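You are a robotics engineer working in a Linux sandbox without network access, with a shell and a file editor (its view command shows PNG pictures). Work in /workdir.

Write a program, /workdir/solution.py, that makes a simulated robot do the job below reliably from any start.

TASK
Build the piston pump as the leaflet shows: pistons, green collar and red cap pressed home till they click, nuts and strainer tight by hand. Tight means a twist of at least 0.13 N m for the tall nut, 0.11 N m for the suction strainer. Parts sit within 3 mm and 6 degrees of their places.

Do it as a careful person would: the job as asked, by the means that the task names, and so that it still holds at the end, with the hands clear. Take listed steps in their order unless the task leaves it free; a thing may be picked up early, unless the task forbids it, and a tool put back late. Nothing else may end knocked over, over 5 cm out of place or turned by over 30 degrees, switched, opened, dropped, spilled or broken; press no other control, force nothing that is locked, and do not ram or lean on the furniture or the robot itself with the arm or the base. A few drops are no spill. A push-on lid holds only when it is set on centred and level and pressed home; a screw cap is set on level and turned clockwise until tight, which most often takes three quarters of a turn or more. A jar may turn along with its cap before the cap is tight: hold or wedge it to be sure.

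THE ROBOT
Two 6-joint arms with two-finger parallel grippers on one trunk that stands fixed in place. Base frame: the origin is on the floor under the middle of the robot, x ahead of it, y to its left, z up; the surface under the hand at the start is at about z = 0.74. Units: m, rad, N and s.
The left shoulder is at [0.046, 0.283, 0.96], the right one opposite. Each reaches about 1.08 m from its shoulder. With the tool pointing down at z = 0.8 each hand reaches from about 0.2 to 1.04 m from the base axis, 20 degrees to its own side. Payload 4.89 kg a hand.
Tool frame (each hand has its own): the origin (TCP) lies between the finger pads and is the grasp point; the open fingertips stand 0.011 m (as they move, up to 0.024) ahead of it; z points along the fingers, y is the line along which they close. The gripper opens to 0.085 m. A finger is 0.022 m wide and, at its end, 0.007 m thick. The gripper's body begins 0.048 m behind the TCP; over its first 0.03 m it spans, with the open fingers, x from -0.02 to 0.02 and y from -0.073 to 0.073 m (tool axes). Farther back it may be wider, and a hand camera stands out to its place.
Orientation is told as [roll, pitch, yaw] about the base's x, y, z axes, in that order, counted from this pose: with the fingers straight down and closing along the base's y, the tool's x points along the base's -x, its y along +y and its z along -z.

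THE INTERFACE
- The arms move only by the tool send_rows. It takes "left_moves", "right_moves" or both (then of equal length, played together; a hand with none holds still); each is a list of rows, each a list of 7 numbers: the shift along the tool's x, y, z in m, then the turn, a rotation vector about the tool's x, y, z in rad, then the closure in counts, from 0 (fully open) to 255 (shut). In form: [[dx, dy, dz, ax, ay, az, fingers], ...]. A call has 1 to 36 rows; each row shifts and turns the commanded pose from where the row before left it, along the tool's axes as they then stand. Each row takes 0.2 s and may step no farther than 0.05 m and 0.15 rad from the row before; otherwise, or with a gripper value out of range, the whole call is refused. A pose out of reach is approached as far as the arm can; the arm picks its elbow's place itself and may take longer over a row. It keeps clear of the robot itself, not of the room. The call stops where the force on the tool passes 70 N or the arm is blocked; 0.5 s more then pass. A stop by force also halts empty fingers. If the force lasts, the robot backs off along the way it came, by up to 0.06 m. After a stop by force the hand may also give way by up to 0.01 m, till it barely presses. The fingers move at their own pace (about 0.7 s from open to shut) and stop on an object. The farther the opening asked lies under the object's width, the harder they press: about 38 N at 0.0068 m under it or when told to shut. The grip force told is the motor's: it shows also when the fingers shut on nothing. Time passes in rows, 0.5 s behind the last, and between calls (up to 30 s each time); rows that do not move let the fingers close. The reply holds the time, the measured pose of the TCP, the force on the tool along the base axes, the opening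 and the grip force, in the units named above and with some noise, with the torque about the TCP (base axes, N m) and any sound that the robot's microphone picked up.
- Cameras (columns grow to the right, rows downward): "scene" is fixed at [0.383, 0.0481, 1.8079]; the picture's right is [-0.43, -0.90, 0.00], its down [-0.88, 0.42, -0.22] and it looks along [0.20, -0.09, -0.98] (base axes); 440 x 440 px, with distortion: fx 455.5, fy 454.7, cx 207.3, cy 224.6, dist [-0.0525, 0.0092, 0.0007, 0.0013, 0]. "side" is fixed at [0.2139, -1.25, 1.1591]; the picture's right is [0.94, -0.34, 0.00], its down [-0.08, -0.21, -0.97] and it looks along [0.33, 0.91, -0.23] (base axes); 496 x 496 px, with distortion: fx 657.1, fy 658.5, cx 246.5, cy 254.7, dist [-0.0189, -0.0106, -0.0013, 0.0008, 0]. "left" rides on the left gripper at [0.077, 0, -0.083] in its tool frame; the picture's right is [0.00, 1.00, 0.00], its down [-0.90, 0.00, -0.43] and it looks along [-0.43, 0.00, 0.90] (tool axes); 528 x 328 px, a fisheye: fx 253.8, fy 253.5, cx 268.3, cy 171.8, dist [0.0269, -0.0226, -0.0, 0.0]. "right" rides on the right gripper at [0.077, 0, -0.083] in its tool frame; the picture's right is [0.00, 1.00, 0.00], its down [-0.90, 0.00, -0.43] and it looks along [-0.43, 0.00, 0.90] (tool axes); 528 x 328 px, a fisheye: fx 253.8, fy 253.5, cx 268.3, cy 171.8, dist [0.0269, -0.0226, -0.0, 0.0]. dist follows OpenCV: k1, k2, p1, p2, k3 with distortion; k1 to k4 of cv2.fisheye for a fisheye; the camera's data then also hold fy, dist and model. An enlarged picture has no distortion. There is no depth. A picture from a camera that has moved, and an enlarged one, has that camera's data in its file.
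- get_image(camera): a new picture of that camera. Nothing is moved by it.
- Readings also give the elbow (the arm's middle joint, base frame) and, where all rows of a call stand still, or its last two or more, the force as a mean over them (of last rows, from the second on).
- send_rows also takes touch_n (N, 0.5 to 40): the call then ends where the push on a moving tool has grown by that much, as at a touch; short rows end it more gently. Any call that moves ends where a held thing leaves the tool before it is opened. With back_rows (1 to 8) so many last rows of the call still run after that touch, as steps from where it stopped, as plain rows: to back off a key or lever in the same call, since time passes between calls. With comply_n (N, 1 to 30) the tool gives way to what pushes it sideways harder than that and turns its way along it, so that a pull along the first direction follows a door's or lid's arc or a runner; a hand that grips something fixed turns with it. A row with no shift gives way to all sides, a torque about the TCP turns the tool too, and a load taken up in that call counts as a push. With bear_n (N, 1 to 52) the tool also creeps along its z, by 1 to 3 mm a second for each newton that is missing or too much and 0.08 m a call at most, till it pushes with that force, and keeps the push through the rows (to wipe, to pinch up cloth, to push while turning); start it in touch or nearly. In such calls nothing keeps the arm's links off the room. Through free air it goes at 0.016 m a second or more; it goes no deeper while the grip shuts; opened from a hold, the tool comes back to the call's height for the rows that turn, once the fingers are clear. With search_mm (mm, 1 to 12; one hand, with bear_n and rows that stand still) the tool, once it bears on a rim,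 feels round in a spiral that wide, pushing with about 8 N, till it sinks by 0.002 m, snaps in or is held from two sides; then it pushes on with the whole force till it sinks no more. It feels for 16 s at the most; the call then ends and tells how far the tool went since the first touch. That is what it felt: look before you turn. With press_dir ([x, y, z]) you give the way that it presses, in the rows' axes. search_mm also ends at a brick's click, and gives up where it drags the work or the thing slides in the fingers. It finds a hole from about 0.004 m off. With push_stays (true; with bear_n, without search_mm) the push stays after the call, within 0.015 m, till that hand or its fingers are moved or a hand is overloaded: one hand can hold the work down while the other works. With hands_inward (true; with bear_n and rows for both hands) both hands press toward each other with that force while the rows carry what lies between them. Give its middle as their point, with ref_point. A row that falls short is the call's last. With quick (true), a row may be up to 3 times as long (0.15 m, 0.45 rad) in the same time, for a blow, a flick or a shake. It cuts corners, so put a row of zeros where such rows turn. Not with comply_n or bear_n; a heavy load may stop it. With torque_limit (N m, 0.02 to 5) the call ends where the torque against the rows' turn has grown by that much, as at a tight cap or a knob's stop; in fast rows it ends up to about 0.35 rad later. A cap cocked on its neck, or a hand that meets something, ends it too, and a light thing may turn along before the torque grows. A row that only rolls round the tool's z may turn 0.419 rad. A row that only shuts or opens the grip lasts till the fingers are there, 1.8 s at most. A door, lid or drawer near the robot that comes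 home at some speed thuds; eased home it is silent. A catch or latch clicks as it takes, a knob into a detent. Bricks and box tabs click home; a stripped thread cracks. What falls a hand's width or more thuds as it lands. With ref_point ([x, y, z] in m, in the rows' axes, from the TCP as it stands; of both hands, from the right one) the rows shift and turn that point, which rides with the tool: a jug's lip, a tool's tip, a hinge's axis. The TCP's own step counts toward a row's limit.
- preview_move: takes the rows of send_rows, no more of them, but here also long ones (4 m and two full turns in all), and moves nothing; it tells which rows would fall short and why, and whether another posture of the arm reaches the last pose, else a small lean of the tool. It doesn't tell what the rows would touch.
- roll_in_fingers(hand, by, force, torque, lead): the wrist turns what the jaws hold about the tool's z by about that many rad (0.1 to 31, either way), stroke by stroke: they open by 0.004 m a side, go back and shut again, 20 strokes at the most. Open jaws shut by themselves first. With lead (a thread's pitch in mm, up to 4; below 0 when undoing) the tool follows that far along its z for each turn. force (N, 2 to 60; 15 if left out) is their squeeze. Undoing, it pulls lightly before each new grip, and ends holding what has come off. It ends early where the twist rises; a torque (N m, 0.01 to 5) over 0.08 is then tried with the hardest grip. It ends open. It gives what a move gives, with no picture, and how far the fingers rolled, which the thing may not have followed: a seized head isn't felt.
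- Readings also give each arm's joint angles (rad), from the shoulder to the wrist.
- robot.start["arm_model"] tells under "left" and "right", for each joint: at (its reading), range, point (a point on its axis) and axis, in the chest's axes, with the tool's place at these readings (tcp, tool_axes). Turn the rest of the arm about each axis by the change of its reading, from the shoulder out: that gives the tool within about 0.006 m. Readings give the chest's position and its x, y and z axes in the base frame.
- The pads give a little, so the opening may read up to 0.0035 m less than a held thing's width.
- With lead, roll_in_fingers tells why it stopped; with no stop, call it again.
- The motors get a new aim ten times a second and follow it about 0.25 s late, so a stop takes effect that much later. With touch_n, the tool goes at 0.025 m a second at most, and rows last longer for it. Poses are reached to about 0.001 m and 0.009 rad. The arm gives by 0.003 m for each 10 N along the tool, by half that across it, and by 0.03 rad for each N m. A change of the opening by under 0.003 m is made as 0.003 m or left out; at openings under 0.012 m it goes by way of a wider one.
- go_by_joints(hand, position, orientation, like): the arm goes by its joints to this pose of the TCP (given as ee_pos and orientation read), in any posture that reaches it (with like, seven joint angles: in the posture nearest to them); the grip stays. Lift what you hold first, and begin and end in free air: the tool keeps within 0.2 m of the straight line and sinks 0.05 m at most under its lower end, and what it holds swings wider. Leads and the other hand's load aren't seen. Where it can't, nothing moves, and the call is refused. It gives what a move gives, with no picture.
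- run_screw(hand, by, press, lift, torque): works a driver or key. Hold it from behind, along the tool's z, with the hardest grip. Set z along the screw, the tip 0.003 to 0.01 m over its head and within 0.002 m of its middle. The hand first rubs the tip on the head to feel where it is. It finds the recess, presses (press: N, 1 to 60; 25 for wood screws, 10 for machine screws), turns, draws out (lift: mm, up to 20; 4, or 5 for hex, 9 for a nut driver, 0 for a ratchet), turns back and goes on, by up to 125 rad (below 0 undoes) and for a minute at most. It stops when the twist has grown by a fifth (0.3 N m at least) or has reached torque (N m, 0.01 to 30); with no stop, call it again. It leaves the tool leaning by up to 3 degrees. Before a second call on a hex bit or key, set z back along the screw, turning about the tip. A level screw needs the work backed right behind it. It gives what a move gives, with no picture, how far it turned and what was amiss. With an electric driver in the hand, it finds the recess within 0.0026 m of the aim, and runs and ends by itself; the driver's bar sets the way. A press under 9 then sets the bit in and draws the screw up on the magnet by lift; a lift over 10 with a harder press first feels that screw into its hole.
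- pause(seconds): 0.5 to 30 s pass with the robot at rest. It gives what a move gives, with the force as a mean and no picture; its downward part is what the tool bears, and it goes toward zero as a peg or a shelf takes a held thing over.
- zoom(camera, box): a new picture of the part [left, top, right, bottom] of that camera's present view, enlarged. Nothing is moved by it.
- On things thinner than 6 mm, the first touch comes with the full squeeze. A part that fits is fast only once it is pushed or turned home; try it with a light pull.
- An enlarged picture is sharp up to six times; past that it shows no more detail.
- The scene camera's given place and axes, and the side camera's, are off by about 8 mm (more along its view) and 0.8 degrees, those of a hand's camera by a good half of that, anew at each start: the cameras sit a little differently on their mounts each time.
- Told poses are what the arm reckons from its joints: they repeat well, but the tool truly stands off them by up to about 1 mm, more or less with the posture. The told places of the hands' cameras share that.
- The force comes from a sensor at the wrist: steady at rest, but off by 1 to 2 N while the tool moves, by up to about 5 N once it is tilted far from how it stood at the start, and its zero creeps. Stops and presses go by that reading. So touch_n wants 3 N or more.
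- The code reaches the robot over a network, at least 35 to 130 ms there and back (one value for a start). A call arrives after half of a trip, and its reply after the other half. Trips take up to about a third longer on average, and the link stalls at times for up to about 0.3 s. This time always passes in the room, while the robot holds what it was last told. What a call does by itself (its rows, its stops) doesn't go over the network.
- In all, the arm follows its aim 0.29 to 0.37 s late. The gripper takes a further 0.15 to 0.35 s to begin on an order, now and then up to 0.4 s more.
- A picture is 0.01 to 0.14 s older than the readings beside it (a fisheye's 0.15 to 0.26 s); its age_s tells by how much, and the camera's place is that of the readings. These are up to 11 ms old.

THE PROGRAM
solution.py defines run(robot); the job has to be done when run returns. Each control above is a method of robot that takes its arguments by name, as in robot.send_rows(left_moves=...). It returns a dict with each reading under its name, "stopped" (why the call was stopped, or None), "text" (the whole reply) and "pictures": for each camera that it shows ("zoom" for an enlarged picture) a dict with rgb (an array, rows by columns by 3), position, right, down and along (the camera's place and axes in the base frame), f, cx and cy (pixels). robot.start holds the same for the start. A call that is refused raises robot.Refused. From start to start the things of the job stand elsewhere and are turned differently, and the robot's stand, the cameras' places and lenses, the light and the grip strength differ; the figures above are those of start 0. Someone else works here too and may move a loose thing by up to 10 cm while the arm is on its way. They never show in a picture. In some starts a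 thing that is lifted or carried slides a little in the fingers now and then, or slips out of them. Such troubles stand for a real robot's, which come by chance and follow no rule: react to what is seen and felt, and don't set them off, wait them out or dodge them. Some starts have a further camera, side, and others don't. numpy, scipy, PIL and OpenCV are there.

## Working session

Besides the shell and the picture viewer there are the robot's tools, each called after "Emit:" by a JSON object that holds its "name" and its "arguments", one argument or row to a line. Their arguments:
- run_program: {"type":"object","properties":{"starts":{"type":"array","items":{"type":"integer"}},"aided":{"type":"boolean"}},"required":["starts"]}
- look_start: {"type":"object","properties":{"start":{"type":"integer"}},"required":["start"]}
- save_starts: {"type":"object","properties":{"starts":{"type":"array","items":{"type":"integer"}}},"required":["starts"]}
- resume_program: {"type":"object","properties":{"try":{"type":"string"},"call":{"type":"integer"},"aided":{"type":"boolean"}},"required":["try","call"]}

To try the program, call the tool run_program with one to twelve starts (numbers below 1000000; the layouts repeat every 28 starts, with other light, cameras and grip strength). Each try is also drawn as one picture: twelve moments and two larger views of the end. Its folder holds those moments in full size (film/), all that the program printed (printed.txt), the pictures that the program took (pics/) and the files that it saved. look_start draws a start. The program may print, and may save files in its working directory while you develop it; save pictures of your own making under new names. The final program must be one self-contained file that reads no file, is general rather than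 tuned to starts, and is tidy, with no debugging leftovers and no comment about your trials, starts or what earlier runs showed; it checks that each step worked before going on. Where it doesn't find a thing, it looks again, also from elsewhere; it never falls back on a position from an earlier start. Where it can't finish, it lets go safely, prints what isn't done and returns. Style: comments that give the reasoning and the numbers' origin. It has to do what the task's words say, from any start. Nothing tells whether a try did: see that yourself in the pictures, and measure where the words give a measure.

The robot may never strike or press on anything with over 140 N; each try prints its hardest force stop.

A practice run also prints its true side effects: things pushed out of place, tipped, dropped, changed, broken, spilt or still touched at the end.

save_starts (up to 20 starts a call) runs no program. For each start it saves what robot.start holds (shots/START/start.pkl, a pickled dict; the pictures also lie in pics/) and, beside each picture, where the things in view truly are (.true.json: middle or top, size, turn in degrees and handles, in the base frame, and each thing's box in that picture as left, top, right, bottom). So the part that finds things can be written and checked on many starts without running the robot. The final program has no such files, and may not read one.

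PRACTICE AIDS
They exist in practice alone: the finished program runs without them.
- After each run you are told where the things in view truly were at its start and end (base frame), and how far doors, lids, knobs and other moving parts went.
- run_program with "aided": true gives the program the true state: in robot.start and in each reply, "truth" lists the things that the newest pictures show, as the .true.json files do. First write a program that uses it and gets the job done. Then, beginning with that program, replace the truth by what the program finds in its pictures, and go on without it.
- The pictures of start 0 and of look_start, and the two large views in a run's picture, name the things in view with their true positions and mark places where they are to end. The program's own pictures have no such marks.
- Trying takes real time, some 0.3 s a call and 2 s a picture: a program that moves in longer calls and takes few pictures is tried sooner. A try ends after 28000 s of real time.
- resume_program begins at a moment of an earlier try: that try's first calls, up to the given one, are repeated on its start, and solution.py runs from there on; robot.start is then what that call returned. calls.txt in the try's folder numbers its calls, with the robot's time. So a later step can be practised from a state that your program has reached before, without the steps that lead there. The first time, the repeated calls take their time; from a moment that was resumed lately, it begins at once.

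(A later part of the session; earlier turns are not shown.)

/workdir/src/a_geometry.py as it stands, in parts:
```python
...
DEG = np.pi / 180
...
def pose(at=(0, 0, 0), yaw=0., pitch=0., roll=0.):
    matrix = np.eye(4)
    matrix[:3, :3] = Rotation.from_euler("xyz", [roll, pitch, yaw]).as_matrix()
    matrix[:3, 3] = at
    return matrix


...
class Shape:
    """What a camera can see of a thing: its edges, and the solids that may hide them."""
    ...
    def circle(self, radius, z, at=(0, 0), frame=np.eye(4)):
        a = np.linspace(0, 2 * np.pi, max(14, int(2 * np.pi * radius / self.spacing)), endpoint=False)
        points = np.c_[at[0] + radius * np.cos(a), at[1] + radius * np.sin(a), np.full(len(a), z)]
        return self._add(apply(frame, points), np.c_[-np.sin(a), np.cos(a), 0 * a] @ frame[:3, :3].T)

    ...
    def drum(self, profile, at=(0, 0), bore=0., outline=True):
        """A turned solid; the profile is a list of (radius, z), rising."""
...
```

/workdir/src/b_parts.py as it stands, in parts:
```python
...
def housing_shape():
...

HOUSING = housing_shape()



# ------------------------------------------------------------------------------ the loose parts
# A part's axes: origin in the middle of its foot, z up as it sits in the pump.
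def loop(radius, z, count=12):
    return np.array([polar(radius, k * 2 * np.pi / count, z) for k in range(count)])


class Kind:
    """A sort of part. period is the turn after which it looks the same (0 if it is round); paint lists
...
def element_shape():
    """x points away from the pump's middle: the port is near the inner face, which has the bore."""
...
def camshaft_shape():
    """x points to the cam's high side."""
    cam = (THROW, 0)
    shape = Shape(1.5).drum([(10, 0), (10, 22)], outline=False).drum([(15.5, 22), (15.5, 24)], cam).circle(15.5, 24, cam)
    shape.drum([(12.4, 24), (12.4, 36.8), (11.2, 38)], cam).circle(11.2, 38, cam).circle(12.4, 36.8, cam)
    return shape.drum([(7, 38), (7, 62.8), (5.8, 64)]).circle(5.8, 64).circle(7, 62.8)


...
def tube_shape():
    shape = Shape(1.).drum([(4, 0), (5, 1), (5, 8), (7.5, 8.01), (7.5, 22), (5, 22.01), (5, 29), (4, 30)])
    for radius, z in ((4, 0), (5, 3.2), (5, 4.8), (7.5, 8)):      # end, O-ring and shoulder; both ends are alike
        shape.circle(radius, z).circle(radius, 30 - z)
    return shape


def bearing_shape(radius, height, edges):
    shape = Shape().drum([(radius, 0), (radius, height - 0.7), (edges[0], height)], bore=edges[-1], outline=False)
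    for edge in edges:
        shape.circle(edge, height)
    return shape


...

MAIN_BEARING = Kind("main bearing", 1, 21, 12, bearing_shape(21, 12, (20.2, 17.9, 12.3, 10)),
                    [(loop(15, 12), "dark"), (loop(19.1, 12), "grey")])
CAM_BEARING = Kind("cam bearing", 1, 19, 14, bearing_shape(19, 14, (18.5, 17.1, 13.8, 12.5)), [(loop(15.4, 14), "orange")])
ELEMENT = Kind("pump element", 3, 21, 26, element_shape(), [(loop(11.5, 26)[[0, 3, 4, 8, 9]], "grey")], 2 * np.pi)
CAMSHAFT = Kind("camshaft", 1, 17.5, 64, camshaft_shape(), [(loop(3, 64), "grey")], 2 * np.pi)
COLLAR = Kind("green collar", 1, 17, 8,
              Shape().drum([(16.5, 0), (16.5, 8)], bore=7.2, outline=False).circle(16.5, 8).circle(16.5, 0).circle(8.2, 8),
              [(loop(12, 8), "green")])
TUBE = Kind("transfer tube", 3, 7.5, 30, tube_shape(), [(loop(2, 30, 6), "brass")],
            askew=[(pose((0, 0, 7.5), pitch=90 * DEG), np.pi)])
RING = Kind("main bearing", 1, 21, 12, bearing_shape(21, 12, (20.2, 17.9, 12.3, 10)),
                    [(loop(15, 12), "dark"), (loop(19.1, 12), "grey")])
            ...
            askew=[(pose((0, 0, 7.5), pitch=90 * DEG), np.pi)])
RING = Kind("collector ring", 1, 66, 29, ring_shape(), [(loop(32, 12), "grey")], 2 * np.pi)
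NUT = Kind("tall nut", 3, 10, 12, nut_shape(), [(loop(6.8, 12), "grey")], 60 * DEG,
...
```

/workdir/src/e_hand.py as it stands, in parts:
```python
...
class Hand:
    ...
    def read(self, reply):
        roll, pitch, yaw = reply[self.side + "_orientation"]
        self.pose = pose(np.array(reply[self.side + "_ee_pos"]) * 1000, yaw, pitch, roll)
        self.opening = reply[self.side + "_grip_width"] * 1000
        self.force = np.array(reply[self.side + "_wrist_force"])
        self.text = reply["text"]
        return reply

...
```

```bash
cd /workdir && cat src/c_vision.py src/d_finding.py
```

```text
# --------------------------------------------------------------------------------------- vision

def camera_of(picture):
    frame = pose(np.array(picture["position"]) * 1000)
    frame[:3, :3] = Rotation.from_matrix(np.array([picture["right"], picture["down"], picture["along"]]).T).as_matrix()
    return frame


class View:
    """An enlarged (so undistorted) picture of a hand camera."""

    def __init__(self, picture, hand_pose, opening, mount_error=np.eye(4), white=np.ones(3)):
        self.rgb = picture["rgb"].astype(np.float32)
        self.smooth = cv2.GaussianBlur(self.rgb, (0, 0), 0.8)
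        self.f, self.centre = picture["f"], np.array([picture["cx"], picture["cy"]])
        self.told = camera_of(picture)
        self.hand_pose, self.white = hand_pose, white
        self.fingers = [(finger_shape(opening), hand_pose)]
        self.fields = {}
        self.correct(mount_error)

    def correct(self, mount_error):
        self.camera = self.told @ mount_error
        self.eye = origin(self.camera)

    def project(self, points):
        q = (points - self.eye) @ self.camera[:3, :3]
        return self.centre + self.f * q[..., :2] / np.maximum(q[..., 2:], 1)

    def project_edges(self, points, tangents):
        """The edges' pixels and their normals in the picture."""
        pixels = self.project(points)
        along = self.project(points + 0.1 * tangents) - pixels
        return pixels, np.c_[along[:, 1], -along[:, 0]] / np.linalg.norm(along, axis=1)[:, None]

    def holds(self, points, margin=4):
        pixels = self.project(points)
        return ((pixels > margin) & (pixels < np.array(self.rgb.shape[1::-1]) - 1 - margin)).all(axis=-1)

    def on_level(self, pixels, z):
        """The points at height z that these pixels show."""
        rays = np.append((pixels - self.centre) / self.f, np.ones_like(pixels[..., :1]), axis=-1) @ self.camera[:3, :3].T
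        return self.eye + rays * (z - self.eye[2]) / rays[..., 2:]

    def pixel_size(self, point):
        return length(point - self.eye) / self.f

    def colours(self, points):
        """White-balanced colours at these points; NaN outside the picture."""
        pixels = self.project(points).astype(np.float32).reshape(-1, points.shape[-2], 2)
        found = cv2.remap(self.smooth, pixels, None, cv2.INTER_LINEAR, borderValue=(np.nan,) * 3)
        return found.reshape(points.shape) / self.white

    def field(self, blur):
        """Edge direction at each pixel as (cos, sin) of twice its angle, of length 1 at a clear edge and
        0 in smooth shading. It depends neither on the brightness nor on which side is the brighter."""
        blur = max(round(blur * 4) / 4, 0.5)
        if blur not in self.fields:
            image = cv2.GaussianBlur(self.rgb, (0, 0), max(0.7, 0.6 * blur))
            gx, gy = (cv2.Sobel(image, cv2.CV_32F, *d, scale=1 / 8) for d in ((1, 0), (0, 1)))
            xx, yy, xy = ((a * b).sum(axis=2) for a, b in ((gx, gx), (gy, gy), (gx, gy)))
            faint = (8 / max(1.3, blur)) ** 2            # a step of some 15 grey levels counts half
            field = np.dstack([xx - yy, 2 * xy]) / (xx + yy + faint)[..., None]
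            self.fields[blur] = cv2.GaussianBlur(field, (0, 0), 0.4 * blur)
        return self.fields[blur]

    def edges_near(self, points, tangents, reach):
        """For each model edge, the picture's clearest edge within reach pixels across it: its pixel, the
        normal, and a weight that is 0 where there is none."""
        pixels, normals = self.project_edges(points, tangents)
        steps = span(reach + 1, 0.5)
        across = pixels[:, None] + normals[:, None] * steps[:, None]
        along = normals[:, None, ::-1] * [-1, 1]
        profile = sum(cv2.remap(self.smooth, (across + k * along).astype(np.float32), None, cv2.INTER_CUBIC,
                                borderMode=cv2.BORDER_REPLICATE) for k in (-1, 0, 1)) / 3
        slope = np.linalg.norm(profile[:, 2:] - profile[:, :-2], axis=2)
        before, peak, after, steps = slope[:, :-2], slope[:, 1:-1], slope[:, 2:], steps[2:-2]
        merit = np.where((peak >= before) & (peak > after), np.sqrt(peak) * np.exp(-(steps / reach) ** 2), 0)
        best = np.arange(len(points)), merit.argmax(axis=1)
        a, b, c = before[best], peak[best], after[best]
        offset = steps[best[1]] + np.clip(0.25 * (a - c) / np.minimum(a - 2 * b + c, -1e-6), -0.25, 0.25)
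        return pixels + normals * offset[:, None], normals, (merit[best] > 0) * np.clip((b - 3) / 12, 0, 1)


def scan(view, shape, frames, shifts, step, others=(), most=120):
    """Tries the shape at each of the frames, moved by each of the shifts (step apart). Returns for each
    frame the best (score, pose), best first; the score is 1 if the picture shows every edge."""
    field = view.field(step / view.pixel_size(origin(frames[0])))
    results = []
    for frame in frames:
        points, tangents = shape.seen(frame, view, others)
        if len(points) < 12:
            continue
        some = np.linspace(0, len(points) - 1, min(most, len(points))).astype(int)
        points = apply(frame, points[some])
        _, n = view.project_edges(points, tangents[some] @ frame[:3, :3].T)
        wanted = np.c_[n[:, 0] ** 2 - n[:, 1] ** 2, 2 * n[:, 0] * n[:, 1]].astype(np.float32).ravel()
        base = ((points - view.eye) @ view.camera[:3, :3]).astype(np.float32)
        moves = (shifts @ view.camera[:3, :3]).astype(np.float32)
        scores = []
        for first in range(0, len(moves), 4000):
            x, y, z = (moves[first:first + 4000, k, None] + base[:, k] for k in range(3))
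            found = cv2.remap(field, x / z * np.float32(view.f) + np.float32(view.centre[0]),
                              y / z * np.float32(view.f) + np.float32(view.centre[1]), cv2.INTER_LINEAR)
            scores.append(found.reshape(len(x), -1) @ wanted / len(points))
        scores = np.concatenate(scores)
        results.append((float(scores.max()), shifted(frame, shifts[scores.argmax()])))
    return sorted(results, key=lambda result: -result[0])


def agreement(view, shape, frame, others=()):
    """The score of scan for this one pose."""
    results = scan(view, shape, [frame], np.zeros((1, 3)), 1.5 * view.pixel_size(origin(frame)), others)
    return results[0][0] if results else 0.


def adjust(views, shape, place, leeway, reaches, others=()):
    """Least squares on the edges. place(x, view) gives the shape's pose for the unknowns x (and may
    correct the view); leeway is how far each unknown is expected from 0, in its own unit. Returns x and
    the share of the model's edges that the pictures show within a pixel."""
    leeway = np.maximum(leeway, 1e-5)
    x = np.zeros(len(leeway))
    for reach in reaches:
        matches = []
        for view in views:
            frame = place(x, view)
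            points, tangents = shape.seen(frame, view, others)
            if len(points):
                matches.append((view, points, *view.edges_near(apply(frame, points), tangents @ frame[:3, :3].T, reach)))
        if not matches:
            return x, 0.

        def misfit(trial):
            return np.concatenate([((view.project(apply(place(trial, view), points)) - pixels) * normals).sum(axis=1)
                                   for view, points, pixels, normals, _ in matches])
        clear = np.concatenate([match[4] for match in matches])
        error = misfit(x)
        slopes = np.array([misfit(x + 1e-3 * unit) - error for unit in np.diag(leeway)]).T / 1e-3
        step = np.zeros(len(x))
        for _ in range(6):
            weight = clear / (1 + ((error + slopes @ step) / (0.35 * reach)) ** 2) ** 2
            # Neighbouring edge points err together, so that about 25 of them count as one measurement.
            normal = slopes.T @ (slopes * weight[:, None]) + 25 * np.eye(len(x))
            step = -np.linalg.solve(normal, slopes.T @ (weight * error) + 25 * x / leeway)
        x = x + step * leeway
    return x, float(np.mean((np.abs(misfit(x)) < 1) & (clear > 0.15)))


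def refine(view, shape, frame, leeway, axes=np.eye(4), pivot=(0, 0, 0), others=()):
    """Fits one thing in one view. leeway is for shifts along and turns about the given axes; the turns
    are about the pivot, a point of the thing. Returns the share of edges found, and the pose."""
    about = axes.copy()
    about[:3, 3] = apply(frame, pivot)
    rest = inverse(about) @ frame
    start = float(np.clip(0.7 / view.pixel_size(origin(frame)), 2, 5))
    x, share = adjust([view], shape, lambda x, _: about @ nudge(x) @ rest, leeway,
                      (start, start, (start + 2) / 2, 2, 2, 2), others)
    return share, about @ nudge(x) @ rest


# ------------------------------------------------------------------------------- finding things

# Hues as (log red/green, log green/blue), with the housing's deck taken as white.
HUES = {"grey": (0, 0), "red": (1.4, 0.05), "orange": (0.55, 0.57), "brass": (0.15, 0.5), "green": (-0.85, 0.6),
        "mat": (-0.45, 0.12), "blue": (-0.45, -0.45)}
COLOURS = np.array([*HUES, "dark"])
LIKELY, SURE = 0.58, 0.8             # of a fit's quality: true ones reach 0.7 to 0.98, chance ones about 0.5


def colour_names(colours):
    logs = np.log(np.nan_to_num(colours) + 0.04)
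    hues = logs[..., :2] - logs[..., 1:]
    nearest = np.argmin([((hues - hue) ** 2).sum(axis=-1) for hue in HUES.values()], axis=0)
    return COLOURS[np.where((nearest == 0) & (colours[..., 1] < 0.5), -1, nearest)]


class Thing:
    def __init__(self, kind, frame, quality=1.):
        self.kind, self.frame, self.quality = kind, frame, quality

    @property
    def middle(self):
        return apply(self.frame, self.kind.middle)

    def overlaps(self, other):
        return length((self.middle - other.middle)[:2]) < 0.75 * (self.kind.radius + other.kind.radius)


def painted(view, kind, frame):
    """The share of the part's telling points that have their colour."""
    if tilt_of(frame) > 60 * DEG:
        # Lying, it shows its side, on which highlights and the mirrored mat leave about half the colour.
        body = apply(frame, kind.middle) + grid(0.8 * kind.radius, 0.2 * kind.radius)
        return 2 * float(np.mean(colour_names(view.colours(body)) == kind.paint[-1][1]))
    return min(float(np.mean(colour_names(view.colours(apply(frame, points))) == colour)) for points, colour in kind.paint)


def best_fit(view, kind, results, leeway, axes=np.eye(4), others=(), paint=0.5):
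    """Refines the results of a scan, and returns the best as a Thing; None if none looks like the part."""
    found = []
    for score, frame in results:
        if score > 0.25 and painted(view, kind, frame) >= 0.6 * paint:
            share, frame = refine(view, kind.shape, frame, leeway, axes, kind.middle, others)
            if painted(view, kind, frame) >= paint:
                found.append(Thing(kind, frame, (share + agreement(view, kind.shape, frame, others)) / 2))
    return max(found, key=lambda thing: thing.quality, default=None)


def locate(view, kind, spot, reach, others=()):
    """The best match for a part that rests within reach of a spot on a level surface, or None."""
    step = max(1., 1.5 * view.pixel_size(spot), kind.radius / 30)
    shifts, found = grid(reach, step), []
    for rest, period in kind.rests:
        rest = shifted(rest, -apply(rest, kind.middle) * [1, 1, 0])
        arm = np.linalg.norm(apply(rest, kind.shape.points)[:, :2], axis=1).max()
        turns = np.arange(0, period, np.clip(2.2 * step / arm, 4 * DEG, 20 * DEG)) if period else [0]
        leeway = [2, 2, 0.3, 0, 0, 0.2 * (period > 0)]
        if 0 < tilt_of(rest) < 60 * DEG:         # it leans on something, at no set angle
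            leeway = [2, 2, 1, 0.15, 0.15, 0.3]
        results = scan(view, kind.shape, [pose(spot, turn) @ rest for turn in turns], shifts, step, others)
        found.append(best_fit(view, kind, results[:5], leeway, others=others))
    whole = [thing for thing in found if thing and view.holds(apply(thing.frame, kind.shape.points), 0).mean() > 0.9]
    return max(whole, key=lambda thing: thing.quality, default=None)


def locate_held(view, kind, held):
    """The best match for a part between the fingers. It may have slid along the pads or swung between
    them, and their middle is up to 2 mm off the told one."""
    hand = view.hand_pose
    frames = [hand @ pose(pitch=pitch) @ held for pitch in span(9 * DEG, 3 * DEG)]
    shifts = np.vstack([grid(7, 0.7, ((1, 0, 0), (0, 0, 1))) + (0, y, 0) for y in span(2.1, 0.7)]) @ hand[:3, :3].T
    return best_fit(view, kind, scan(view, kind.shape, frames, shifts, 0.7)[:3], [2, 1, 2, 0.01, 0.1, 0.02], hand, paint=0)


def blobs(view, mask, level):
    """The patches of a mask that lie wholly in the picture: (mask, middle pixel, half size in mm, area)."""
    mask = cv2.morphologyEx(mask.astype(np.uint8), cv2.MORPH_OPEN, np.ones((2, 2)))
    count, labels, stats, _ = cv2.connectedComponentsWithStats(cv2.morphologyEx(mask, cv2.MORPH_CLOSE, np.ones((3, 3))))
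    for label, (left, top, width, height, area) in enumerate(stats[1:], 1):
        centre = np.array([left + (width - 1) / 2, top + (height - 1) / 2])
        scale = view.pixel_size(view.on_level(centre, level))
        if area * scale ** 2 > 40 and min(left, top, mask.shape[1] - left - width, mask.shape[0] - top - height) > 0:
            yield labels == label, centre, max(width, height) * scale / 2, area * scale ** 2


def things_in(view, housing, kinds):
    """The loose parts in a picture, and points on top of whatever else stands on the bench."""
    names = colour_names(view.smooth / view.white)
    blue, bench = names == "blue", housing[2, 3]
    mask = (~blue & (names != "mat")).astype(np.uint8)
    outline = apply(housing, np.vstack([np.c_[rectangle(-92, 92, -92, 92), np.full(4, 4)], loop(72, DECK, 24)]))
    cv2.fillConvexPoly(mask, cv2.convexHull(view.project(outline).round().astype(np.int32)), 0)
    found = []
    for blob, centre, size, area in blobs(view, mask, bench):
        around = cv2.dilate(blob.astype(np.uint8), np.ones((9, 9))).astype(bool) & ~blob
        level = bench + TRAY_TOP * (blue[around].mean() > 0.6)
        for kind in sorted(set(kinds) - {RACK}, key=lambda kind: abs(size - kind.radius)):
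            amount = area * np.mean(names[blob] == kind.paint[0][1])
            if 0.6 * kind.radius < size < 110 and amount > 0.4 * kind.radius ** 2:
                spot = view.on_level(centre, level + 0.6 * kind.height) - UP * 0.6 * kind.height
                found.append(locate(view, kind, spot, max(size - kind.radius, 0) + 7))
                if found[-1] and found[-1].quality > SURE and size < 1.4 * kind.radius:
                    break                        # this part is all there is to the patch
    if RACK in kinds:
        for _, centre, size, area in blobs(view, blue, bench):
            if 50 < size < 100 and area < 12000:                  # the tray covers twice that
                found.append(locate(view, RACK, view.on_level(centre, bench + 15) - UP * 15, 20))
    # Any wide patch is the leaflet or lies off the bench. The leaflet leans back, so its foot counts most.
    wide = cv2.morphologyEx(mask, cv2.MORPH_OPEN, np.ones((25, 25)))
    clutter = []
    for patch, level, top in ((cv2.erode(blue.astype(np.uint8), np.ones((3, 3))), TRAY_TOP, TRAY_TOP), (wide, 0, 45)):
        rows, columns = np.nonzero(patch[::4, ::4])
        clutter.append(view.on_level(4. * np.c_[columns, rows], bench + level) + UP * (top - level))
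    return [thing for thing in found if thing and thing.quality > LIKELY], np.vstack(clutter)


def distinct(things):
    """Of things that claim the same place, the one that fits best."""
    kept = []
    for thing in sorted(things, key=lambda thing: -thing.quality):
        if not any(thing.overlaps(other) for other in kept):
            kept.append(thing)
    return kept


def find_housing(view, bench):
    """Its rim first, then its turn. None if it is not in the picture."""
    rim = Shape(4.).circle(70.5, DECK).circle(22, DECK).circle(11.15, SEAT).drum([(71, 15), (71, DECK - 1)], bore=21, outline=False)
    middle = view.on_level(np.array(view.rgb.shape[1::-1]) / 2, bench)
    score, frame = scan(view, rim, [pose(middle)], grid(300, 2.5), 2.5)[0]
    turned = scan(view, HOUSING, [frame @ pose(yaw=yaw) for yaw in span(np.pi, 4 * DEG)], grid(6, 2), 2, most=300)
    return turned[0][1] if score > 0.5 and turned[0][0] > 0.35 else None


def calibrate(views, housing):
    """The error of a camera's mount and the housing's pose, such that all views of it agree; with the
    share of its edges that they then show."""
    def place(x, view):
        view.correct(nudge(x[:6]))
        return shifted(housing, x[6:9]) @ pose(yaw=x[9])

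    def misfit(x):
        return np.concatenate([(view.project(apply(place(x * leeway, view), marks)) - pixels).ravel()
                               for view, pixels in zip(views, seen)] + [3 * x])
    marks, seen, leeway = HOUSING.points[::10], [], np.array([5, 5, 8, 0.01, 0.01, 0.01, 20, 20, 20, 0.05])
    for view in views:                           # each view by itself gives a first answer
        frames = [shifted(housing, UP * dz) @ pose(yaw=yaw) for dz in span(15, 3) for yaw in span(3 * DEG, 1.5 * DEG)]
        frame = scan(view, HOUSING, frames, grid(24, 1.5), 1.5, most=250)[0][1]
        seen.append(view.project(apply(refine(view, HOUSING, frame, [3, 3, 3, 0.02, 0.02, 0.02])[1], marks)))
    first = least_squares(misfit, np.zeros(10), loss="soft_l1").x * leeway
    x, share = adjust(views, HOUSING, lambda x, view: place(first + x, view), leeway, (3, 2, 2, 2))
    return nudge((first + x)[:6]), place(first + x, views[0]), share
```

```bash
cd /workdir && cat wrap.py build.py lg.sh dev.py mont.py tr.py; ls; ls runs; nproc; ls runs/013_start0 | head -30; tail -5 runs/013_start0/calls.txt
```

```text
# ======================================================================= development wrapper
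import os,pickle,time,traceback,base64,zlib
np.set_printoptions(suppress=True,linewidth=170,precision=2)
_LOG=open('log.txt','w'); _N=[0]; _T0=time.time()
def log(*a):
    _LOG.write(' '.join(str(x) for x in a)+'\n'); _LOG.flush()
_print=print
def print(*a):
    log('PRINT',*a); _print(*a)
def six(f): 
    return np.r_[origin(f),Rotation.from_matrix(f[:3,:3]).as_euler('xyz')[::-1]/DEG]
KINDS={k.name:k for k in globals().values() if isinstance(k,Kind)}
class _Proxy:
    def __init__(s,r): s.r=r; s.start=pickle.loads(zlib.decompress(base64.b64decode(STUB))) if STUB else r.start; s.Refused=r.Refused; s.job=None
    def __getattr__(s,name):
        def call(**k):
            _N[0]+=1
            r=getattr(s.r,name)(**k)
            side=k.get('hand') or ('left' if 'left_moves' in k else 'right' if 'right_moves' in k else None)
            a={q:(len(v) if q.endswith('moves') else np.round(v,2) if q in('press_dir','ref_point') else v) for q,v in k.items()}
            if name=='send_rows': a['c']=k[side+'_moves'][-1][6]
            line=f'{_N[0]} {name.replace("send_rows","")} '+' '.join(f'{q.replace("_moves","")}={v}' for q,v in a.items())
            if side and side+'_ee_pos' in r:
                h=[h for h in s.job.hands if h.side==side][0]; o=r[side+'_orientation']
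                p=pose(np.array(r[side+'_ee_pos'])*1e3,o[2],o[1],o[0]); H=h.housing if h.housing is not None else np.eye(4)
                line+=f" | t{r['time_s']:.0f} at{np.round(six(inverse(H)@p),1)} err{np.round(origin(p)-origin(h.aim),1)} F{np.round(r[side+'_wrist_force'],1)} Tq{np.round(r[side+'_wrist_torque'],2)} w{r[side+'_grip_width']*1e3:.1f} f{r[side+'_finger_force']}"
            txt=[l for l in r.get('text','').split('\n') if l.strip() and not l.startswith(('time_s','left_','right_','chest')) and 'joints allow' not in l]
            if name not in('zoom',): line+=' || '+' / '.join(txt)
            extra=[q for q in r if q not in s.start and q!='truth' and 'joints allow' not in q and 'mean force' not in q]
            if extra: line+=f' EXTRA {[(q,r[q]) for q in extra]}'
            log(line); return r
        return call
os.makedirs('fits',exist_ok=True)
_view=Hand.view; _VIEWS=[]
def _v(s,box):
    v=_view(s,box); v.n=_N[0]; v.side=s.side; v.im=None
    pic=dict(rgb=v.rgb.astype(np.uint8),f=v.f,cx=v.centre[0],cy=v.centre[1],position=origin(v.told)/1e3,right=v.told[:3,0],down=v.told[:3,1],along=v.told[:3,2])
    pickle.dump(dict(pic=pic,hand=s.pose,opening=s.opening,mount=s.mount_error,white=s.white,housing=s.housing,side=s.side,fitted=len(_JOB[0].fitted)),open(f'fits/{v.n:04d}.pkl','wb'))
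    cv2.imwrite(f'fits/{v.n:04d}.jpg',pic['rgb'][...,::-1])
    return v
Hand.view=_v
_best=best_fit
def best_fit(view,kind,results,leeway,axes=np.eye(4),others=(),paint=.5):
    t=_best(view,kind,results,leeway,axes,others,paint)
    if view.pixel_size(origin(results[0][1]) if results else view.eye)<.45 and results:
        H=[h for h in _JOB[0].hands if h.side==view.side][0].housing
        f=t.frame if t else results[0][1]
        log(f'   fit@{view.n} {kind.name} scan {results[0][0]:.2f}',f'q {t.quality:.2f}' if t else f'NONE paint {painted(view,kind,f):.2f}','in housing',np.round(six(inverse(H)@f),1),'in hand',np.round(six(inverse(view.hand_pose)@f),1))
        if view.im is None or (t and t.quality>view.im):
            view.im=t.quality if t else 0
            im=view.rgb.astype(np.uint8)[...,::-1].copy(); P,_=kind.shape.seen(f,view,others)
            for u in view.project(apply(f,P)): cv2.circle(im,(int(u[0]*16),int(u[1]*16)),14,(0,0,255) if t else (255,0,255),-1,cv2.LINE_AA,4)
            cv2.imwrite(f'fits/{view.n:04d}.jpg',im)
            pickle.dump((kind.name,f),open(f'fits/{view.n:04d}.fit','wb'))
    return t
def _save(j):
    st=dict(n=_N[0],housing=j.housing,clutter=j.clutter.astype(np.float32),loose=[(t.kind.name,t.frame,t.quality) for t in j.loose],fitted=len(j.fitted),
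            hands=[{k:v for k,v in h.__dict__.items() if k not in('robot','text')} for h in j.hands],
            rest={k:v for k,v in j.__dict__.items() if k not in('hands','housing','clutter','loose','fitted','robot')})
    pickle.dump(st,open(f'state{len(j.fitted):02d}.pkl','wb')); log(f'==== checkpoint {len(j.fitted)} call {_N[0]} real {time.time()-_T0:.0f}s')
class _Stop(BaseException): pass
class _Fitted(list):
    def append(s,x):
        list.append(s,x); _save(_JOB[0])
        if len(s)>=STOP: raise _Stop()
_JOB=[None]; _init=Job.__init__; _cal=Job.calibrate; _stock=Job.take_stock
def _i(j,robot):
    _init(j,robot); robot.job=j; _JOB[0]=j; j.fitted=_Fitted()
    if STATE:
        st=pickle.loads(zlib.decompress(base64.b64decode(STATE))); _N[0]=st['n']
        j.housing,j.clutter=st['housing'],st['clutter'].astype(float); j.loose=[Thing(KINDS[n],f,q) for n,f,q in st['loose']]
        j.fitted=_Fitted(leaflet()[:st['fitted']]); j.__dict__.update(st['rest'])
        for h,d in zip(j.hands,st['hands']): h.__dict__.update(d)
def _c(j):
    if not STATE:
        _cal(j)
        for h in j.hands: log('cal',h.side,six(h.mount_error),six(h.housing),h.white)
def _s(j):
    if not STATE:
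        _stock(j); log('stock',[(t.kind.name,round(t.quality,2),np.round(t.middle-origin(j.housing)),round(tilt_of(t.frame)/DEG)) for t in j.loose]); _save(j)
        if STOP==0: raise _Stop()
Job.__init__=_i; Job.calibrate=_c; Job.take_stock=_s
_run=run
def run(robot):
    try: _run(_Proxy(robot))
    except _Stop: pass
    except Exception: log(traceback.format_exc()); _print(traceback.format_exc()[-500:])
    _print('fitted',len(_JOB[0].fitted),'calls',_N[0],'real',round(time.time()-_T0))
#!/usr/bin/env python3
"""build.py final | build.py STOP [run_dir checkpoint] [+extra.py]"""
import sys,glob,pickle,base64,zlib
src=''.join(open(f).read() for f in sorted(glob.glob('/workdir/src/[a-z]_*.py')))
args=[a for a in sys.argv[1:] if not a.startswith('+')]; extra=''.join(open(a[1:]).read() for a in sys.argv[1:] if a.startswith('+'))
if args[0]!='final':
    state=None
    if len(args)>1:
        raw=open(f'/workdir/runs/{args[1]}/state{int(args[2]):02d}.pkl','rb').read(); state=base64.b64encode(zlib.compress(raw)).decode()
        print('resume',args[1],'call',pickle.loads(raw)['n'])
    stub=pickle.load(open('/workdir/shots/0/start.pkl','rb')); stub['pictures']={k:{**v,'rgb':v['rgb']*0} for k,v in stub['pictures'].items() if k in('left','right')}
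    src+=f'\nSTUB={base64.b64encode(zlib.compress(pickle.dumps(stub))).decode() if state else None!r}\n'
    src+=f'\nSTOP={int(args[0])}\nSTATE={state!r}\n'+open('/workdir/wrap.py').read()+extra
compile(src,'solution.py','exec'); open('/workdir/solution.py','w').write(src)
#!/bin/bash
# lg.sh run from to  (checkpoints)
sed -n "/checkpoint $2 /,/checkpoint $3 /p" /workdir/runs/$1/log.txt | grep -v -E "^[0-9]+ (pause|zoom)" | sed -E -e 's/(left|right) joints allow[^]]*\]//' -e "s/EXTRA \[\(.(left|right)(_mean| joints).*//" -e 's/send_rows //' -e 's/the force on the tool changed by as much as was asked; the commanded pose now lies on the row.s line, as far along as the tool got/TOUCH/' -e 's/; the commanded pose is now the measured one//' -e 's/ \((left|right) hand\)//' -e 's/ +/ /g' -e 's/\[ /[/g' -e 's/ \]/]/g' -e 's/\|\| *$//' | cut -c1-${W:-260}
import glob,pickle,time,cv2,numpy as np
from mont import mont
np.set_printoptions(suppress=True,linewidth=170,precision=2)
exec(''.join(open(f).read() for f in sorted(glob.glob('/workdir/src/[a-z]_*.py'))))
def over(view,shape,frame,others=(),scale=1,im=None,col=(0,0,255)):
    if im is None: im=cv2.resize(view.rgb.astype(np.uint8)[...,::-1],None,fx=scale,fy=scale,interpolation=cv2.INTER_CUBIC)
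    P,_=shape.seen(frame,view,others)
    for u in (view.project(apply(frame,P))+.5)*scale-.5: cv2.circle(im,(int(u[0]*16),int(u[1]*16)),14,col,-1,cv2.LINE_AA,4)
    return im
def hpose(r,h):
    o=r[h+'_orientation']; return pose(np.array(r[h+'_ee_pos'])*1e3,o[2],o[1],o[0])
def mkview(i,*a): return View(i[3],hpose(i[2],i[1]),i[2][i[1]+'_grip_width']*1e3,*a)
def six(f): return np.r_[origin(f),Rotation.from_matrix(f[:3,:3]).as_euler('xyz')[::-1]/DEG]
KINDS={k.name:k for k in list(globals().values()) if isinstance(k,Kind)}
def load(run,n):
    d=pickle.load(open(f'/workdir/runs/{run}/fits/{n:04d}.pkl','rb')); v=View(d['pic'],d['hand'],d['opening'],d['mount'],d['white']); v.housing=d['housing']; v.d=d; v.n=n
    try: name,v.fit=pickle.load(open(f'/workdir/runs/{run}/fits/{n:04d}.fit','rb')); v.kind=KINDS[name]
    except FileNotFoundError: v.kind=v.fit=None
    return v
def views(run):
    return [load(run,int(f[-8:-4])) for f in sorted(glob.glob(f'/workdir/runs/{run}/fits/*.pkl'))]
import sys, cv2, numpy as np
def mont(files, out, cols, scale=1.0, labels=None):
    ims=[cv2.imread(f) if isinstance(f,str) else f for f in files]
    ims=[cv2.resize(i,None,fx=scale,fy=scale,interpolation=cv2.INTER_CUBIC if scale>1 else cv2.INTER_AREA) for i in ims]
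    h=max(i.shape[0] for i in ims); w=max(i.shape[1] for i in ims)
    rows=(len(ims)+cols-1)//cols
    M=np.zeros((rows*h,cols*w,3),np.uint8)
    for k,i in enumerate(ims):
        M[k//cols*h:k//cols*h+i.shape[0],k%cols*w:k%cols*w+i.shape[1]]=i
        if labels: cv2.putText(M,str(labels[k]),(k%cols*w+3,k//cols*h+14),0,0.5,(0,255,255),1)
    cv2.imwrite(out,M)
if __name__=='__main__':
    mont(sys.argv[4:],sys.argv[1],int(sys.argv[2]),float(sys.argv[3]),[f.split('/')[-1] for f in sys.argv[4:]])
import json,glob,numpy as np
def truth(i):
    th={}
    for f in glob.glob(f'/workdir/shots/{i}/pics/*.true.json'):
        for t in json.load(open(f))['things']: th[(t['name'],tuple(t['centre']))]=t
    T={}
    for t in th.values(): T.setdefault(t['name'],[]).append(t)
    return T
build.py
dev.py
explib.py
fitdim.py
g1.pkl
g1.py
g2.py
g3.py
g4.py
g5.py
lg.sh
main.py
mont.py
pg.py
pics
runs
shots
solution.py
src
start0
t1.py
t2.py
t3.py
t4.py
t5.py
t6.py
t7.py
tr.py
v
wrap.py
x_arr.py
003_start1
004_start2
005_start2
006_start2
007_start2
008_start2
009_start2
010_start11
010_start12
010_start25
010_start27
011_start0
011_start2
012_start0
013_start0
2
calls.txt
film
film.png
fits
log.txt
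pics
printed.txt
solution.py
state05.pkl
state06.pkl
state07.pkl
278 440.6 s zoom
279 442.8 s send_rows
280 444.0 s send_rows
281 445.0 s pause
282 445.1 s zoom
```

```bash
cd /workdir && python3 - <<'E'
s=open('src/b_parts.py').read()
a=s.index('RING = Kind("main bearing"'); b=s.index('RING = Kind("collector ring"')
s=s[:a]+s[b:]
s=s.replace('HOUSING = housing_shape()\n\n\n\n','HOUSING = housing_shape()\n\n\n')
open('src/b_parts.py','w').write(s)
E
sed -n '/^MAIN_BEARING/,$p' src/b_parts.py | head -20; cat t4.py; (echo "==== checkpoint 4 "; cat runs/013_start0/log.txt) > /tmp/l && cp /tmp/l runs/013_start0/log.txt; W=230 ./lg.sh 013_start0 4 6 | head -70
```

```text
MAIN_BEARING = Kind("collector ring", 1, 66, 29, ring_shape(), [(loop(32, 12), "grey")], 2 * np.pi)
NUT = Kind("tall nut", 3, 10, 12, nut_shape(), [(loop(6.8, 12), "grey")], 60 * DEG,
           askew=[(pose((0, 0, PEG_SHOULDER - TRAY_TOP)), 60 * DEG)]
           + [(pose((0, 0, 5), pitch=35 * DEG) @ pose(yaw=turn), 2 * np.pi) for turn in (0, 30 * DEG)])
CAP = Kind("red cap", 1, 10, 15, Shape(1.5).drum([(10, 0), (10, 14), (9, 15)]).circle(10, 14).circle(10, 0),
           [(loop(5, 15), "red")])
STRAINER = Kind("suction strainer", 1, 17, 37.5,
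                Shape().drum([(16.7, 0), (16.7, 33.8), (17, 33.9), (17, 36.8), (16.2, 37.5)])
                .circle(17, 36.8).circle(16.4, 12).circle(16.7, 0), [(loop(10, 37.5), "dark")])
PISTON = Kind("sprung piston", 3, 7, 26, piston_shape(), [(np.array([(-6, 0, z) for z in range(4, 11)]), "brass")])
BAR = rectangle(-8, 8, -68.2, 68.2)              # the rack's x runs into its holes
RACK = Kind("piston rack", 1, 70, RACK_TOP, Shape(3.).prism(BAR, 0, RACK_TOP).polygon(BAR, RACK_TOP),
            [(np.array([(0, y, RACK_TOP) for y in span(60, 10)]), "blue"),
             (np.vstack([apply(slot, PISTON.paint[-1][0]) for slot in RACK_SLOTS]), "brass")], 2 * np.pi)
ON_THE_BENCH = [MAIN_BEARING, ELEMENT, CAMSHAFT, CAM_BEARING, COLLAR, TUBE, RING, NUT, CAP, STRAINER]
from dev import *
import sys
ims=[]
for d in sorted(glob.glob('runs/010*/data.pkl')):
    H,T,idx=pickle.load(open(d,'rb')); cal=pickle.load(open(d.replace('data','cal'),'rb')); al=[]; t0=time.time()
    for i in idx:
        if i[0]!='survey': continue
        m,h,w=cal[i[1]]; v=mkview(i,m,w)
        th,bl=things_in(v,h,ON_THE_BENCH+[RACK]); al+=th
        im=v.rgb.astype(np.uint8)[...,::-1].copy()
        for t in distinct(th):
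            over(v,t.kind.shape,t.frame,im=im); u=v.project(t.middle); cv2.putText(im,f'{t.kind.name[-7:]} {t.quality:.2f}',(int(u[0])-40,int(u[1])-22),0,.55,(0,255,255),1)
        if d[14:16]==sys.argv[1]: ims.append(im)
    print(d,round(time.time()-t0,1))
    print('  ',[(t.kind.name[-8:],round(t.quality,2),round(min([length((np.array(q['centre'])*1e3-t.middle)[:2]) for q in T.get(t.kind.name,[])],default=-1)),round(tilt_of(t.frame)/DEG))+((origin(t.frame)-origin(h),round(yaw_of(t.frame)/DEG,1)) if t.kind is RACK else ()) for t in distinct(al)])
    print('   rivals',[(t.kind.name[-6:],o.kind.name[-6:],round(o.quality,2)) for t in distinct(al) for o in al if o.overlaps(t) and o.kind is not t.kind])
mont(ims,'v/a.png',4,.75)
==== checkpoint 4 
==== checkpoint 4 
178 left=1 c=1 | t303 at[-25.3 -44.2 149.7 -119.6 0.1 -0.2] err[0.1 -0.1 -0.3] F[-0.9 -0.3 -0.1] Tq[0.05 -0.12 0.] w84.9 f0.1 
179 left=24 c=1 | t309 at[83.2 234. 124.7 -0.3 -4.5 0.] err[0.2 -0.1 0.3] F[-0.8 -0.1 0.8] Tq[0. -0.1 0.01] w84.3 f0.1 
 fit@181 piston rack scan 0.79 q 0.88 in housing [108.4 235. 0. 0. 0. -0.] in hand [15.2 1.3 -126.4 0.3 4.6 0.1]
184 left=4 c=1 | t313 at[79.5 188.8 65. 0.2 -17. -0.1] err[0.2 -0.2 -0.2] F[-1. 0. 1.2] Tq[0. -0.05 -0.01] w84.3 f0.1 
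187 left=1 c=183 | t316 at[79.6 188.8 65.2 0.2 -17. -0.1] err[0.2 -0.1 0.1] F[-1.1 0. 1.2] Tq[0.01 -0.06 -0.01] w24.3 f0.1 
188 left=1 c=183 | t317 at[79.5 188.7 52.9 0.2 -17.1 -0.1] err[0.2 -0.3 -0.3] F[-0.5 -0.7 0.7] Tq[0.1 -0.01 0.03] w24.3 f0.0 
189 left=6 touch_n=5.0 c=183 | t319 at[79.5 188.7 35.3 0.2 -17.1 -0.1] err[0.2 -0.3 0.1] F[-0.8 -1. 0.7] Tq[0.14 -0.05 0.05] w24.3 f0.0 
190 left=1 c=237 | t321 at[79.4 188.6 35.3 0.2 -17. -0.1] err[0.1 -0.4 0.1] F[-1. -0.8 0.7] Tq[0.08 -0.05 0.03] w14.1 f37.5 
193 left=6 touch_n=10 c=237 | t324 at[63.1 189.1 34.5 0.2 -17.1 -0.1] err[0.7 0.2 0.2] F[-0.5 -0.8 0.9] Tq[0.11 0. 0.02] w14.1 f37.8 
196 left=13 c=237 | t329 at[-1.4 0.4 91.2 -0.1 -14.1 0.1] err[0.5 0.4 -0.6] F[-1.1 -0.6 0.7] Tq[0.07 -0.09 0.02] w14.1 f37.4 
 fit@198 sprung piston scan 0.46 q 0.45 in housing [2. 0.9 77.9 178.7 84.4 178.8] in hand [-0.1 0.5 -13.8 180. 70.3 -180.]
199 left=1 c=237 | t331 at[-1. -0.4 66.6 -0.1 -14.2 0.1] err[0.9 -0.4 -0.2] F[-1.5 -0.3 0.1] Tq[0.04 -0.16 0.01] w14.1 f37.8 
200 left=1 c=237 | t332 at[-1.3 -0.4 66.4 -0.1 -14.1 0.1] err[0.6 -0.4 -0.4] F[-1.5 -0.2 0.3] Tq[0.02 -0.17 0.01] w14.1 f37.7 
 fit@202 sprung piston scan 0.48 q 0.32 in housing [12.3 1. 49.7 178.3 86.8 178.2] in hand [9.1 1.3 -19.5 -179.9 72.7 180.]
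203 left=14 touch_n=8 c=237 | t337 at[12. -0.4 67.1 -0.1 -14. 0.2] err[-0.1 -0.4 0.3] F[-1.5 -1. -0.7] Tq[0.13 -0.06 0.04] w14.1 f37.9 
206 left=19 touch_n=25 c=237 | t343 at[16.7 -1. 66.9 -0.2 -13.2 0.2] err[-4.4 -1. 0.1] F[-18.3 -0.3 -0.1] Tq[0.07 0.16 0.05] w14.1 f37.6 || heard: snap EXTRA [('heard', 'snap')]
209 left=1 c=192 | t346 at[16.6 -1. 66.9 -0.2 -13.2 0.2] err[-4.5 -1. 0.1] F[-1.3 -0.7 0.6] Tq[0.1 -0.14 0.03] w21.6 f0.0 
210 left=2 c=192 | t347 at[22. -0.2 117.9 -0.1 -13.7 0.] err[0.9 -0.2 1.1] F[-0.8 -0.3 0.5] Tq[0.05 -0.04 0.] w21.6 f0.0 
==== checkpoint 5 call 212 real 58s
213 left=1 c=1 | t350 at[22.1 -0.3 118. -0.1 -13.7 0.] err[0.7 -0.3 0.8] F[-0.9 0. 0.6] Tq[0. -0.07 0.] w84.3 f0.1 
214 left=11 c=1 | t353 at[83.8 234.3 125.5 -0.1 -4.7 0.1] err[0.7 0. 1.1] F[-0.6 0. 0.9] Tq[0. -0.06 0.01] w84.3 f0.0 
 fit@216 piston rack scan 0.77 q 0.86 in housing [108.7 235.1 0. 0. 0. -0.] in hand [14.8 0.3 -126.5 0.1 4.7 -0.1]
219 left=4 c=1 | t357 at[79.7 235.3 65.9 -0.1 -17.1 0.2] err[0. 0.2 0.7] F[-1.2 -0.6 0.8] Tq[0.07 -0.1 0.03] w84.3 f0.0 
222 left=1 c=183 | t360 at[79.6 235.3 65.9 -0.1 -17.1 0.2] err[-0.1 0.2 0.6] F[-1.1 -0.7 0.8] Tq[0.08 -0.09 0.03] w24.0 f0.1 
223 left=1 c=183 | t361 at[79.8 235.5 53.5 -0.1 -17.1 0.2] err[0.1 0.4 0.3] F[-1.1 -0.2 1.1] Tq[0.03 -0.08 0.01] w24.0 f0.1 
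224 left=7 touch_n=5.0 c=183 | t363 at[79.8 235.3 35.4 -0.1 -17.1 0.2] err[0.1 0.2 0.2] F[-1.3 -0.2 1.2] Tq[0.04 -0.1 0.02] w24.0 f0.0 
225 left=1 c=237 | t365 at[79.7 234.9 35.6 -0. -16.8 -0.4] err[0. -0.2 0.4] F[-1.8 -3.2 1.] Tq[0.06 -0.12 -0.02] w14.1 f25.9 
228 left=6 touch_n=10 c=237 | t368 at[62.8 235.4 34.8 0.1 -16.9 -0.3] err[0.1 0.3 0.5] F[-0.2 -0.9 0.2] Tq[0.13 0.01 0.03] w14.1 f26.6 
231 left=29 c=237 | t376 at[1.9 -1.9 92.1 120.3 -14.1 0.1] err[1. -0.3 0.3] F[-0.5 0. -0.2] Tq[-0.04 -0.08 0.] w14.1 f25.3 
 fit@233 sprung piston scan 0.46 q 0.20 in housing [-0.1 2.9 66.6 -62.9 87.7 176.9] in hand [-1.5 -0.7 -25.9 179.9 73.5 -180.]
234 left=1 c=237 | t378 at[1.3 -1.5 66.7 120.3 -13.9 -0.1] err[0.4 0.1 -0.1] F[-0.8 0.5 -0.1] Tq[-0.13 -0.14 0.01] w14.1 f26.0 
 fit@236 sprung piston scan 0.20 NONE paint 0.00 in housing [3.5 -1. 47.8 -58.7 83.9 -179.] in hand [-5.3 -2.1 -18.2 180. 70. 180.]
237 left=15 touch_n=8 c=237 | t383 at[-5.7 10. 67.5 120.3 -13.7 0.] err[0.4 -0.5 0.7] F[-0.6 -2. -2.3] Tq[-0.21 -0.05 0.06] w14.1 f25.5 
240 left=19 touch_n=25 c=237 | t388 at[-9. 14.7 69. 120.2 -13. -0.1] err[1.6 -3.6 2.2] F[4.9 -14.5 -1.5] Tq[-0.38 -0.22 0.05] w14.1 f26.2 
243 left=1 c=192 | t392 at[-8.8 14.4 69. 120.2 -13.1 -0.1] err[1.8 -3.9 2.2] F[-0.5 0.2 -0.2] Tq[-0.06 -0.08 0.] w20.7 f0.0 
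244 left=2 c=192 | t393 at[-10.5 18.7 118. 120.2 -13.9 -0.1] err[0.1 0.4 1.2] F[-0.9 0.5 -0.7] Tq[-0.09 -0.13 -0.01] w20.7 f0.1 
==== checkpoint 6 call 246 real 118s
```

```bash
cd /workdir && python3 - <<'E'
s=open('src/b_parts.py').read()
s=s.replace('MAIN_BEARING = Kind("collector ring"','''MAIN_BEARING = Kind("main bearing", 1, 21, 12, bearing_shape(21, 12, (20.2, 17.9, 12.3, 10)),
                    [(loop(15, 12), "dark"), (loop(19.1, 12), "grey")])
CAM_BEARING = Kind("cam bearing", 1, 19, 14, bearing_shape(19, 14, (18.5, 17.1, 13.8, 12.5)), [(loop(15.4, 14), "orange")])
ELEMENT = Kind("pump element", 3, 21, 26, element_shape(), [(loop(11.5, 26)[[0, 3, 4, 8, 9]], "grey")], 2 * np.pi)
CAMSHAFT = Kind("camshaft", 1, 17.5, 64, camshaft_shape(), [(loop(3, 64), "grey")], 2 * np.pi)
COLLAR = Kind("green collar", 1, 17, 8,
              Shape().drum([(16.5, 0), (16.5, 8)], bore=7.2, outline=False).circle(16.5, 8).circle(16.5, 0).circle(8.2, 8),
              [(loop(12, 8), "green")])
TUBE = Kind("transfer tube", 3, 7.5, 30, tube_shape(), [(loop(2, 30, 6), "brass")],
            askew=[(pose((0, 0, 7.5), pitch=90 * DEG), np.pi)])
RING = Kind("collector ring"''')
open('src/b_parts.py','w').write(s)
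E
git init -q . 2>/dev/null; printf 'runs\nshots\nv\npics\nstart0\n*.pkl\n__pycache__\n' > .gitignore; git add -A >/dev/null 2>&1; git commit -qm base 2>&1 | tail -1; python3 t4.py 11 2>&1 | cut -c1-900; ls v | head -50
```

```text
bash: line 89: git: command not found
runs/010_start11/data.pkl 10.7
   [(' bearing', 0.98, 1, 0), (' bearing', 0.97, 2, 0), ('red cap', 0.96, -1, 0), ('tor ring', 0.96, 2, 0), ('ton rack', 0.93, -1, 0, array([108.04, 234.47,  -0.01]), np.float64(0.1)), ('tall nut', 0.89, 3, 0), ('tall nut', 0.89, 2, 0), (' element', 0.88, 2, 0), ('tall nut', 0.88, 2, 0), (' element', 0.87, 1, 0), (' element', 0.86, 1, 0), ('strainer', 0.85, -1, 0), ('camshaft', 0.83, 2, 0), ('fer tube', 0.77, 2, 0), ('fer tube', 0.75, 2, 0), ('n collar', 0.75, -1, 0), ('fer tube', 0.64, 2, 90)]
   rivals []
runs/010_start12/data.pkl 12.2
   [(' bearing', 0.96, 1, 0), ('ton rack', 0.95, -1, 0, array([108.39, 234.56,  -0.01]), np.float64(0.2)), ('red cap', 0.95, -1, 0), ('tor ring', 0.95, 3, 0), (' bearing', 0.94, 2, 0), (' element', 0.88, 2, 0), (' element', 0.87, 2, 0), ('tall nut', 0.87, 3, 0), ('strainer', 0.87, -1, 0), ('tall nut', 0.86, 3, 35), ('tall nut', 0.86, 2, 0), (' element', 0.85, 1, 0), ('fer tube', 0.78, 2, 0), ('fer tube', 0.75, 3, 0), ('camshaft', 0.74, 1, 0), ('fer tube', 0.73, 2, 0), ('n collar', 0.68, -1, 0)]
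   rivals []
runs/010_start25/data.pkl 15.7
   [('ton rack', 0.96, -1, 0, array([107.82, 233.61,   0.01]), np.float64(-0.1)), ('red cap', 0.93, -1, 0), (' bearing', 0.91, 1, 0), ('tor ring', 0.89, 1, 0), (' bearing', 0.87, 0, 0), (' element', 0.86, 0, 0), ('strainer', 0.85, -1, 0), ('tall nut', 0.84, 1, 0), ('tall nut', 0.83, 1, 36), (' element', 0.82, 0, 0), ('tall nut', 0.8, 3, 0), (' element', 0.79, 0, 0), ('n collar', 0.76, -1, 0), ('camshaft', 0.72, 2, 0), ('fer tube', 0.7, 1, 0), ('fer tube', 0.66, 2, 0), ('fer tube', 0.65, 2, 0)]
   rivals []
runs/010_start27/data.pkl 12.0
   [(' bearing', 0.98, 2, 0), ('red cap', 0.97, -1, 0), ('ton rack', 0.96, -1, 0, array([107.93, 234.04,   0.01]), np.float64(0.1)), (' bearing', 0.95, 1, 0), ('tall nut', 0.9, 3, 0), ('tall nut', 0.89, 3, 0), (' element', 0.88, 1, 0), (' element', 0.87, 1, 0), ('tall nut', 0.87, 3, 0), (' element', 0.87, 2, 0), ('strainer', 0.86, -1, 0), ('fer tube', 0.8, 2, 0), ('camshaft', 0.78, 4, 0), ('fer tube', 0.77, 2, 0), ('n collar', 0.76, -1, 0), ('fer tube', 0.75, 2, 0)]
   rivals [('earing', 'rainer', 0.82)]
a.png
b.png
```

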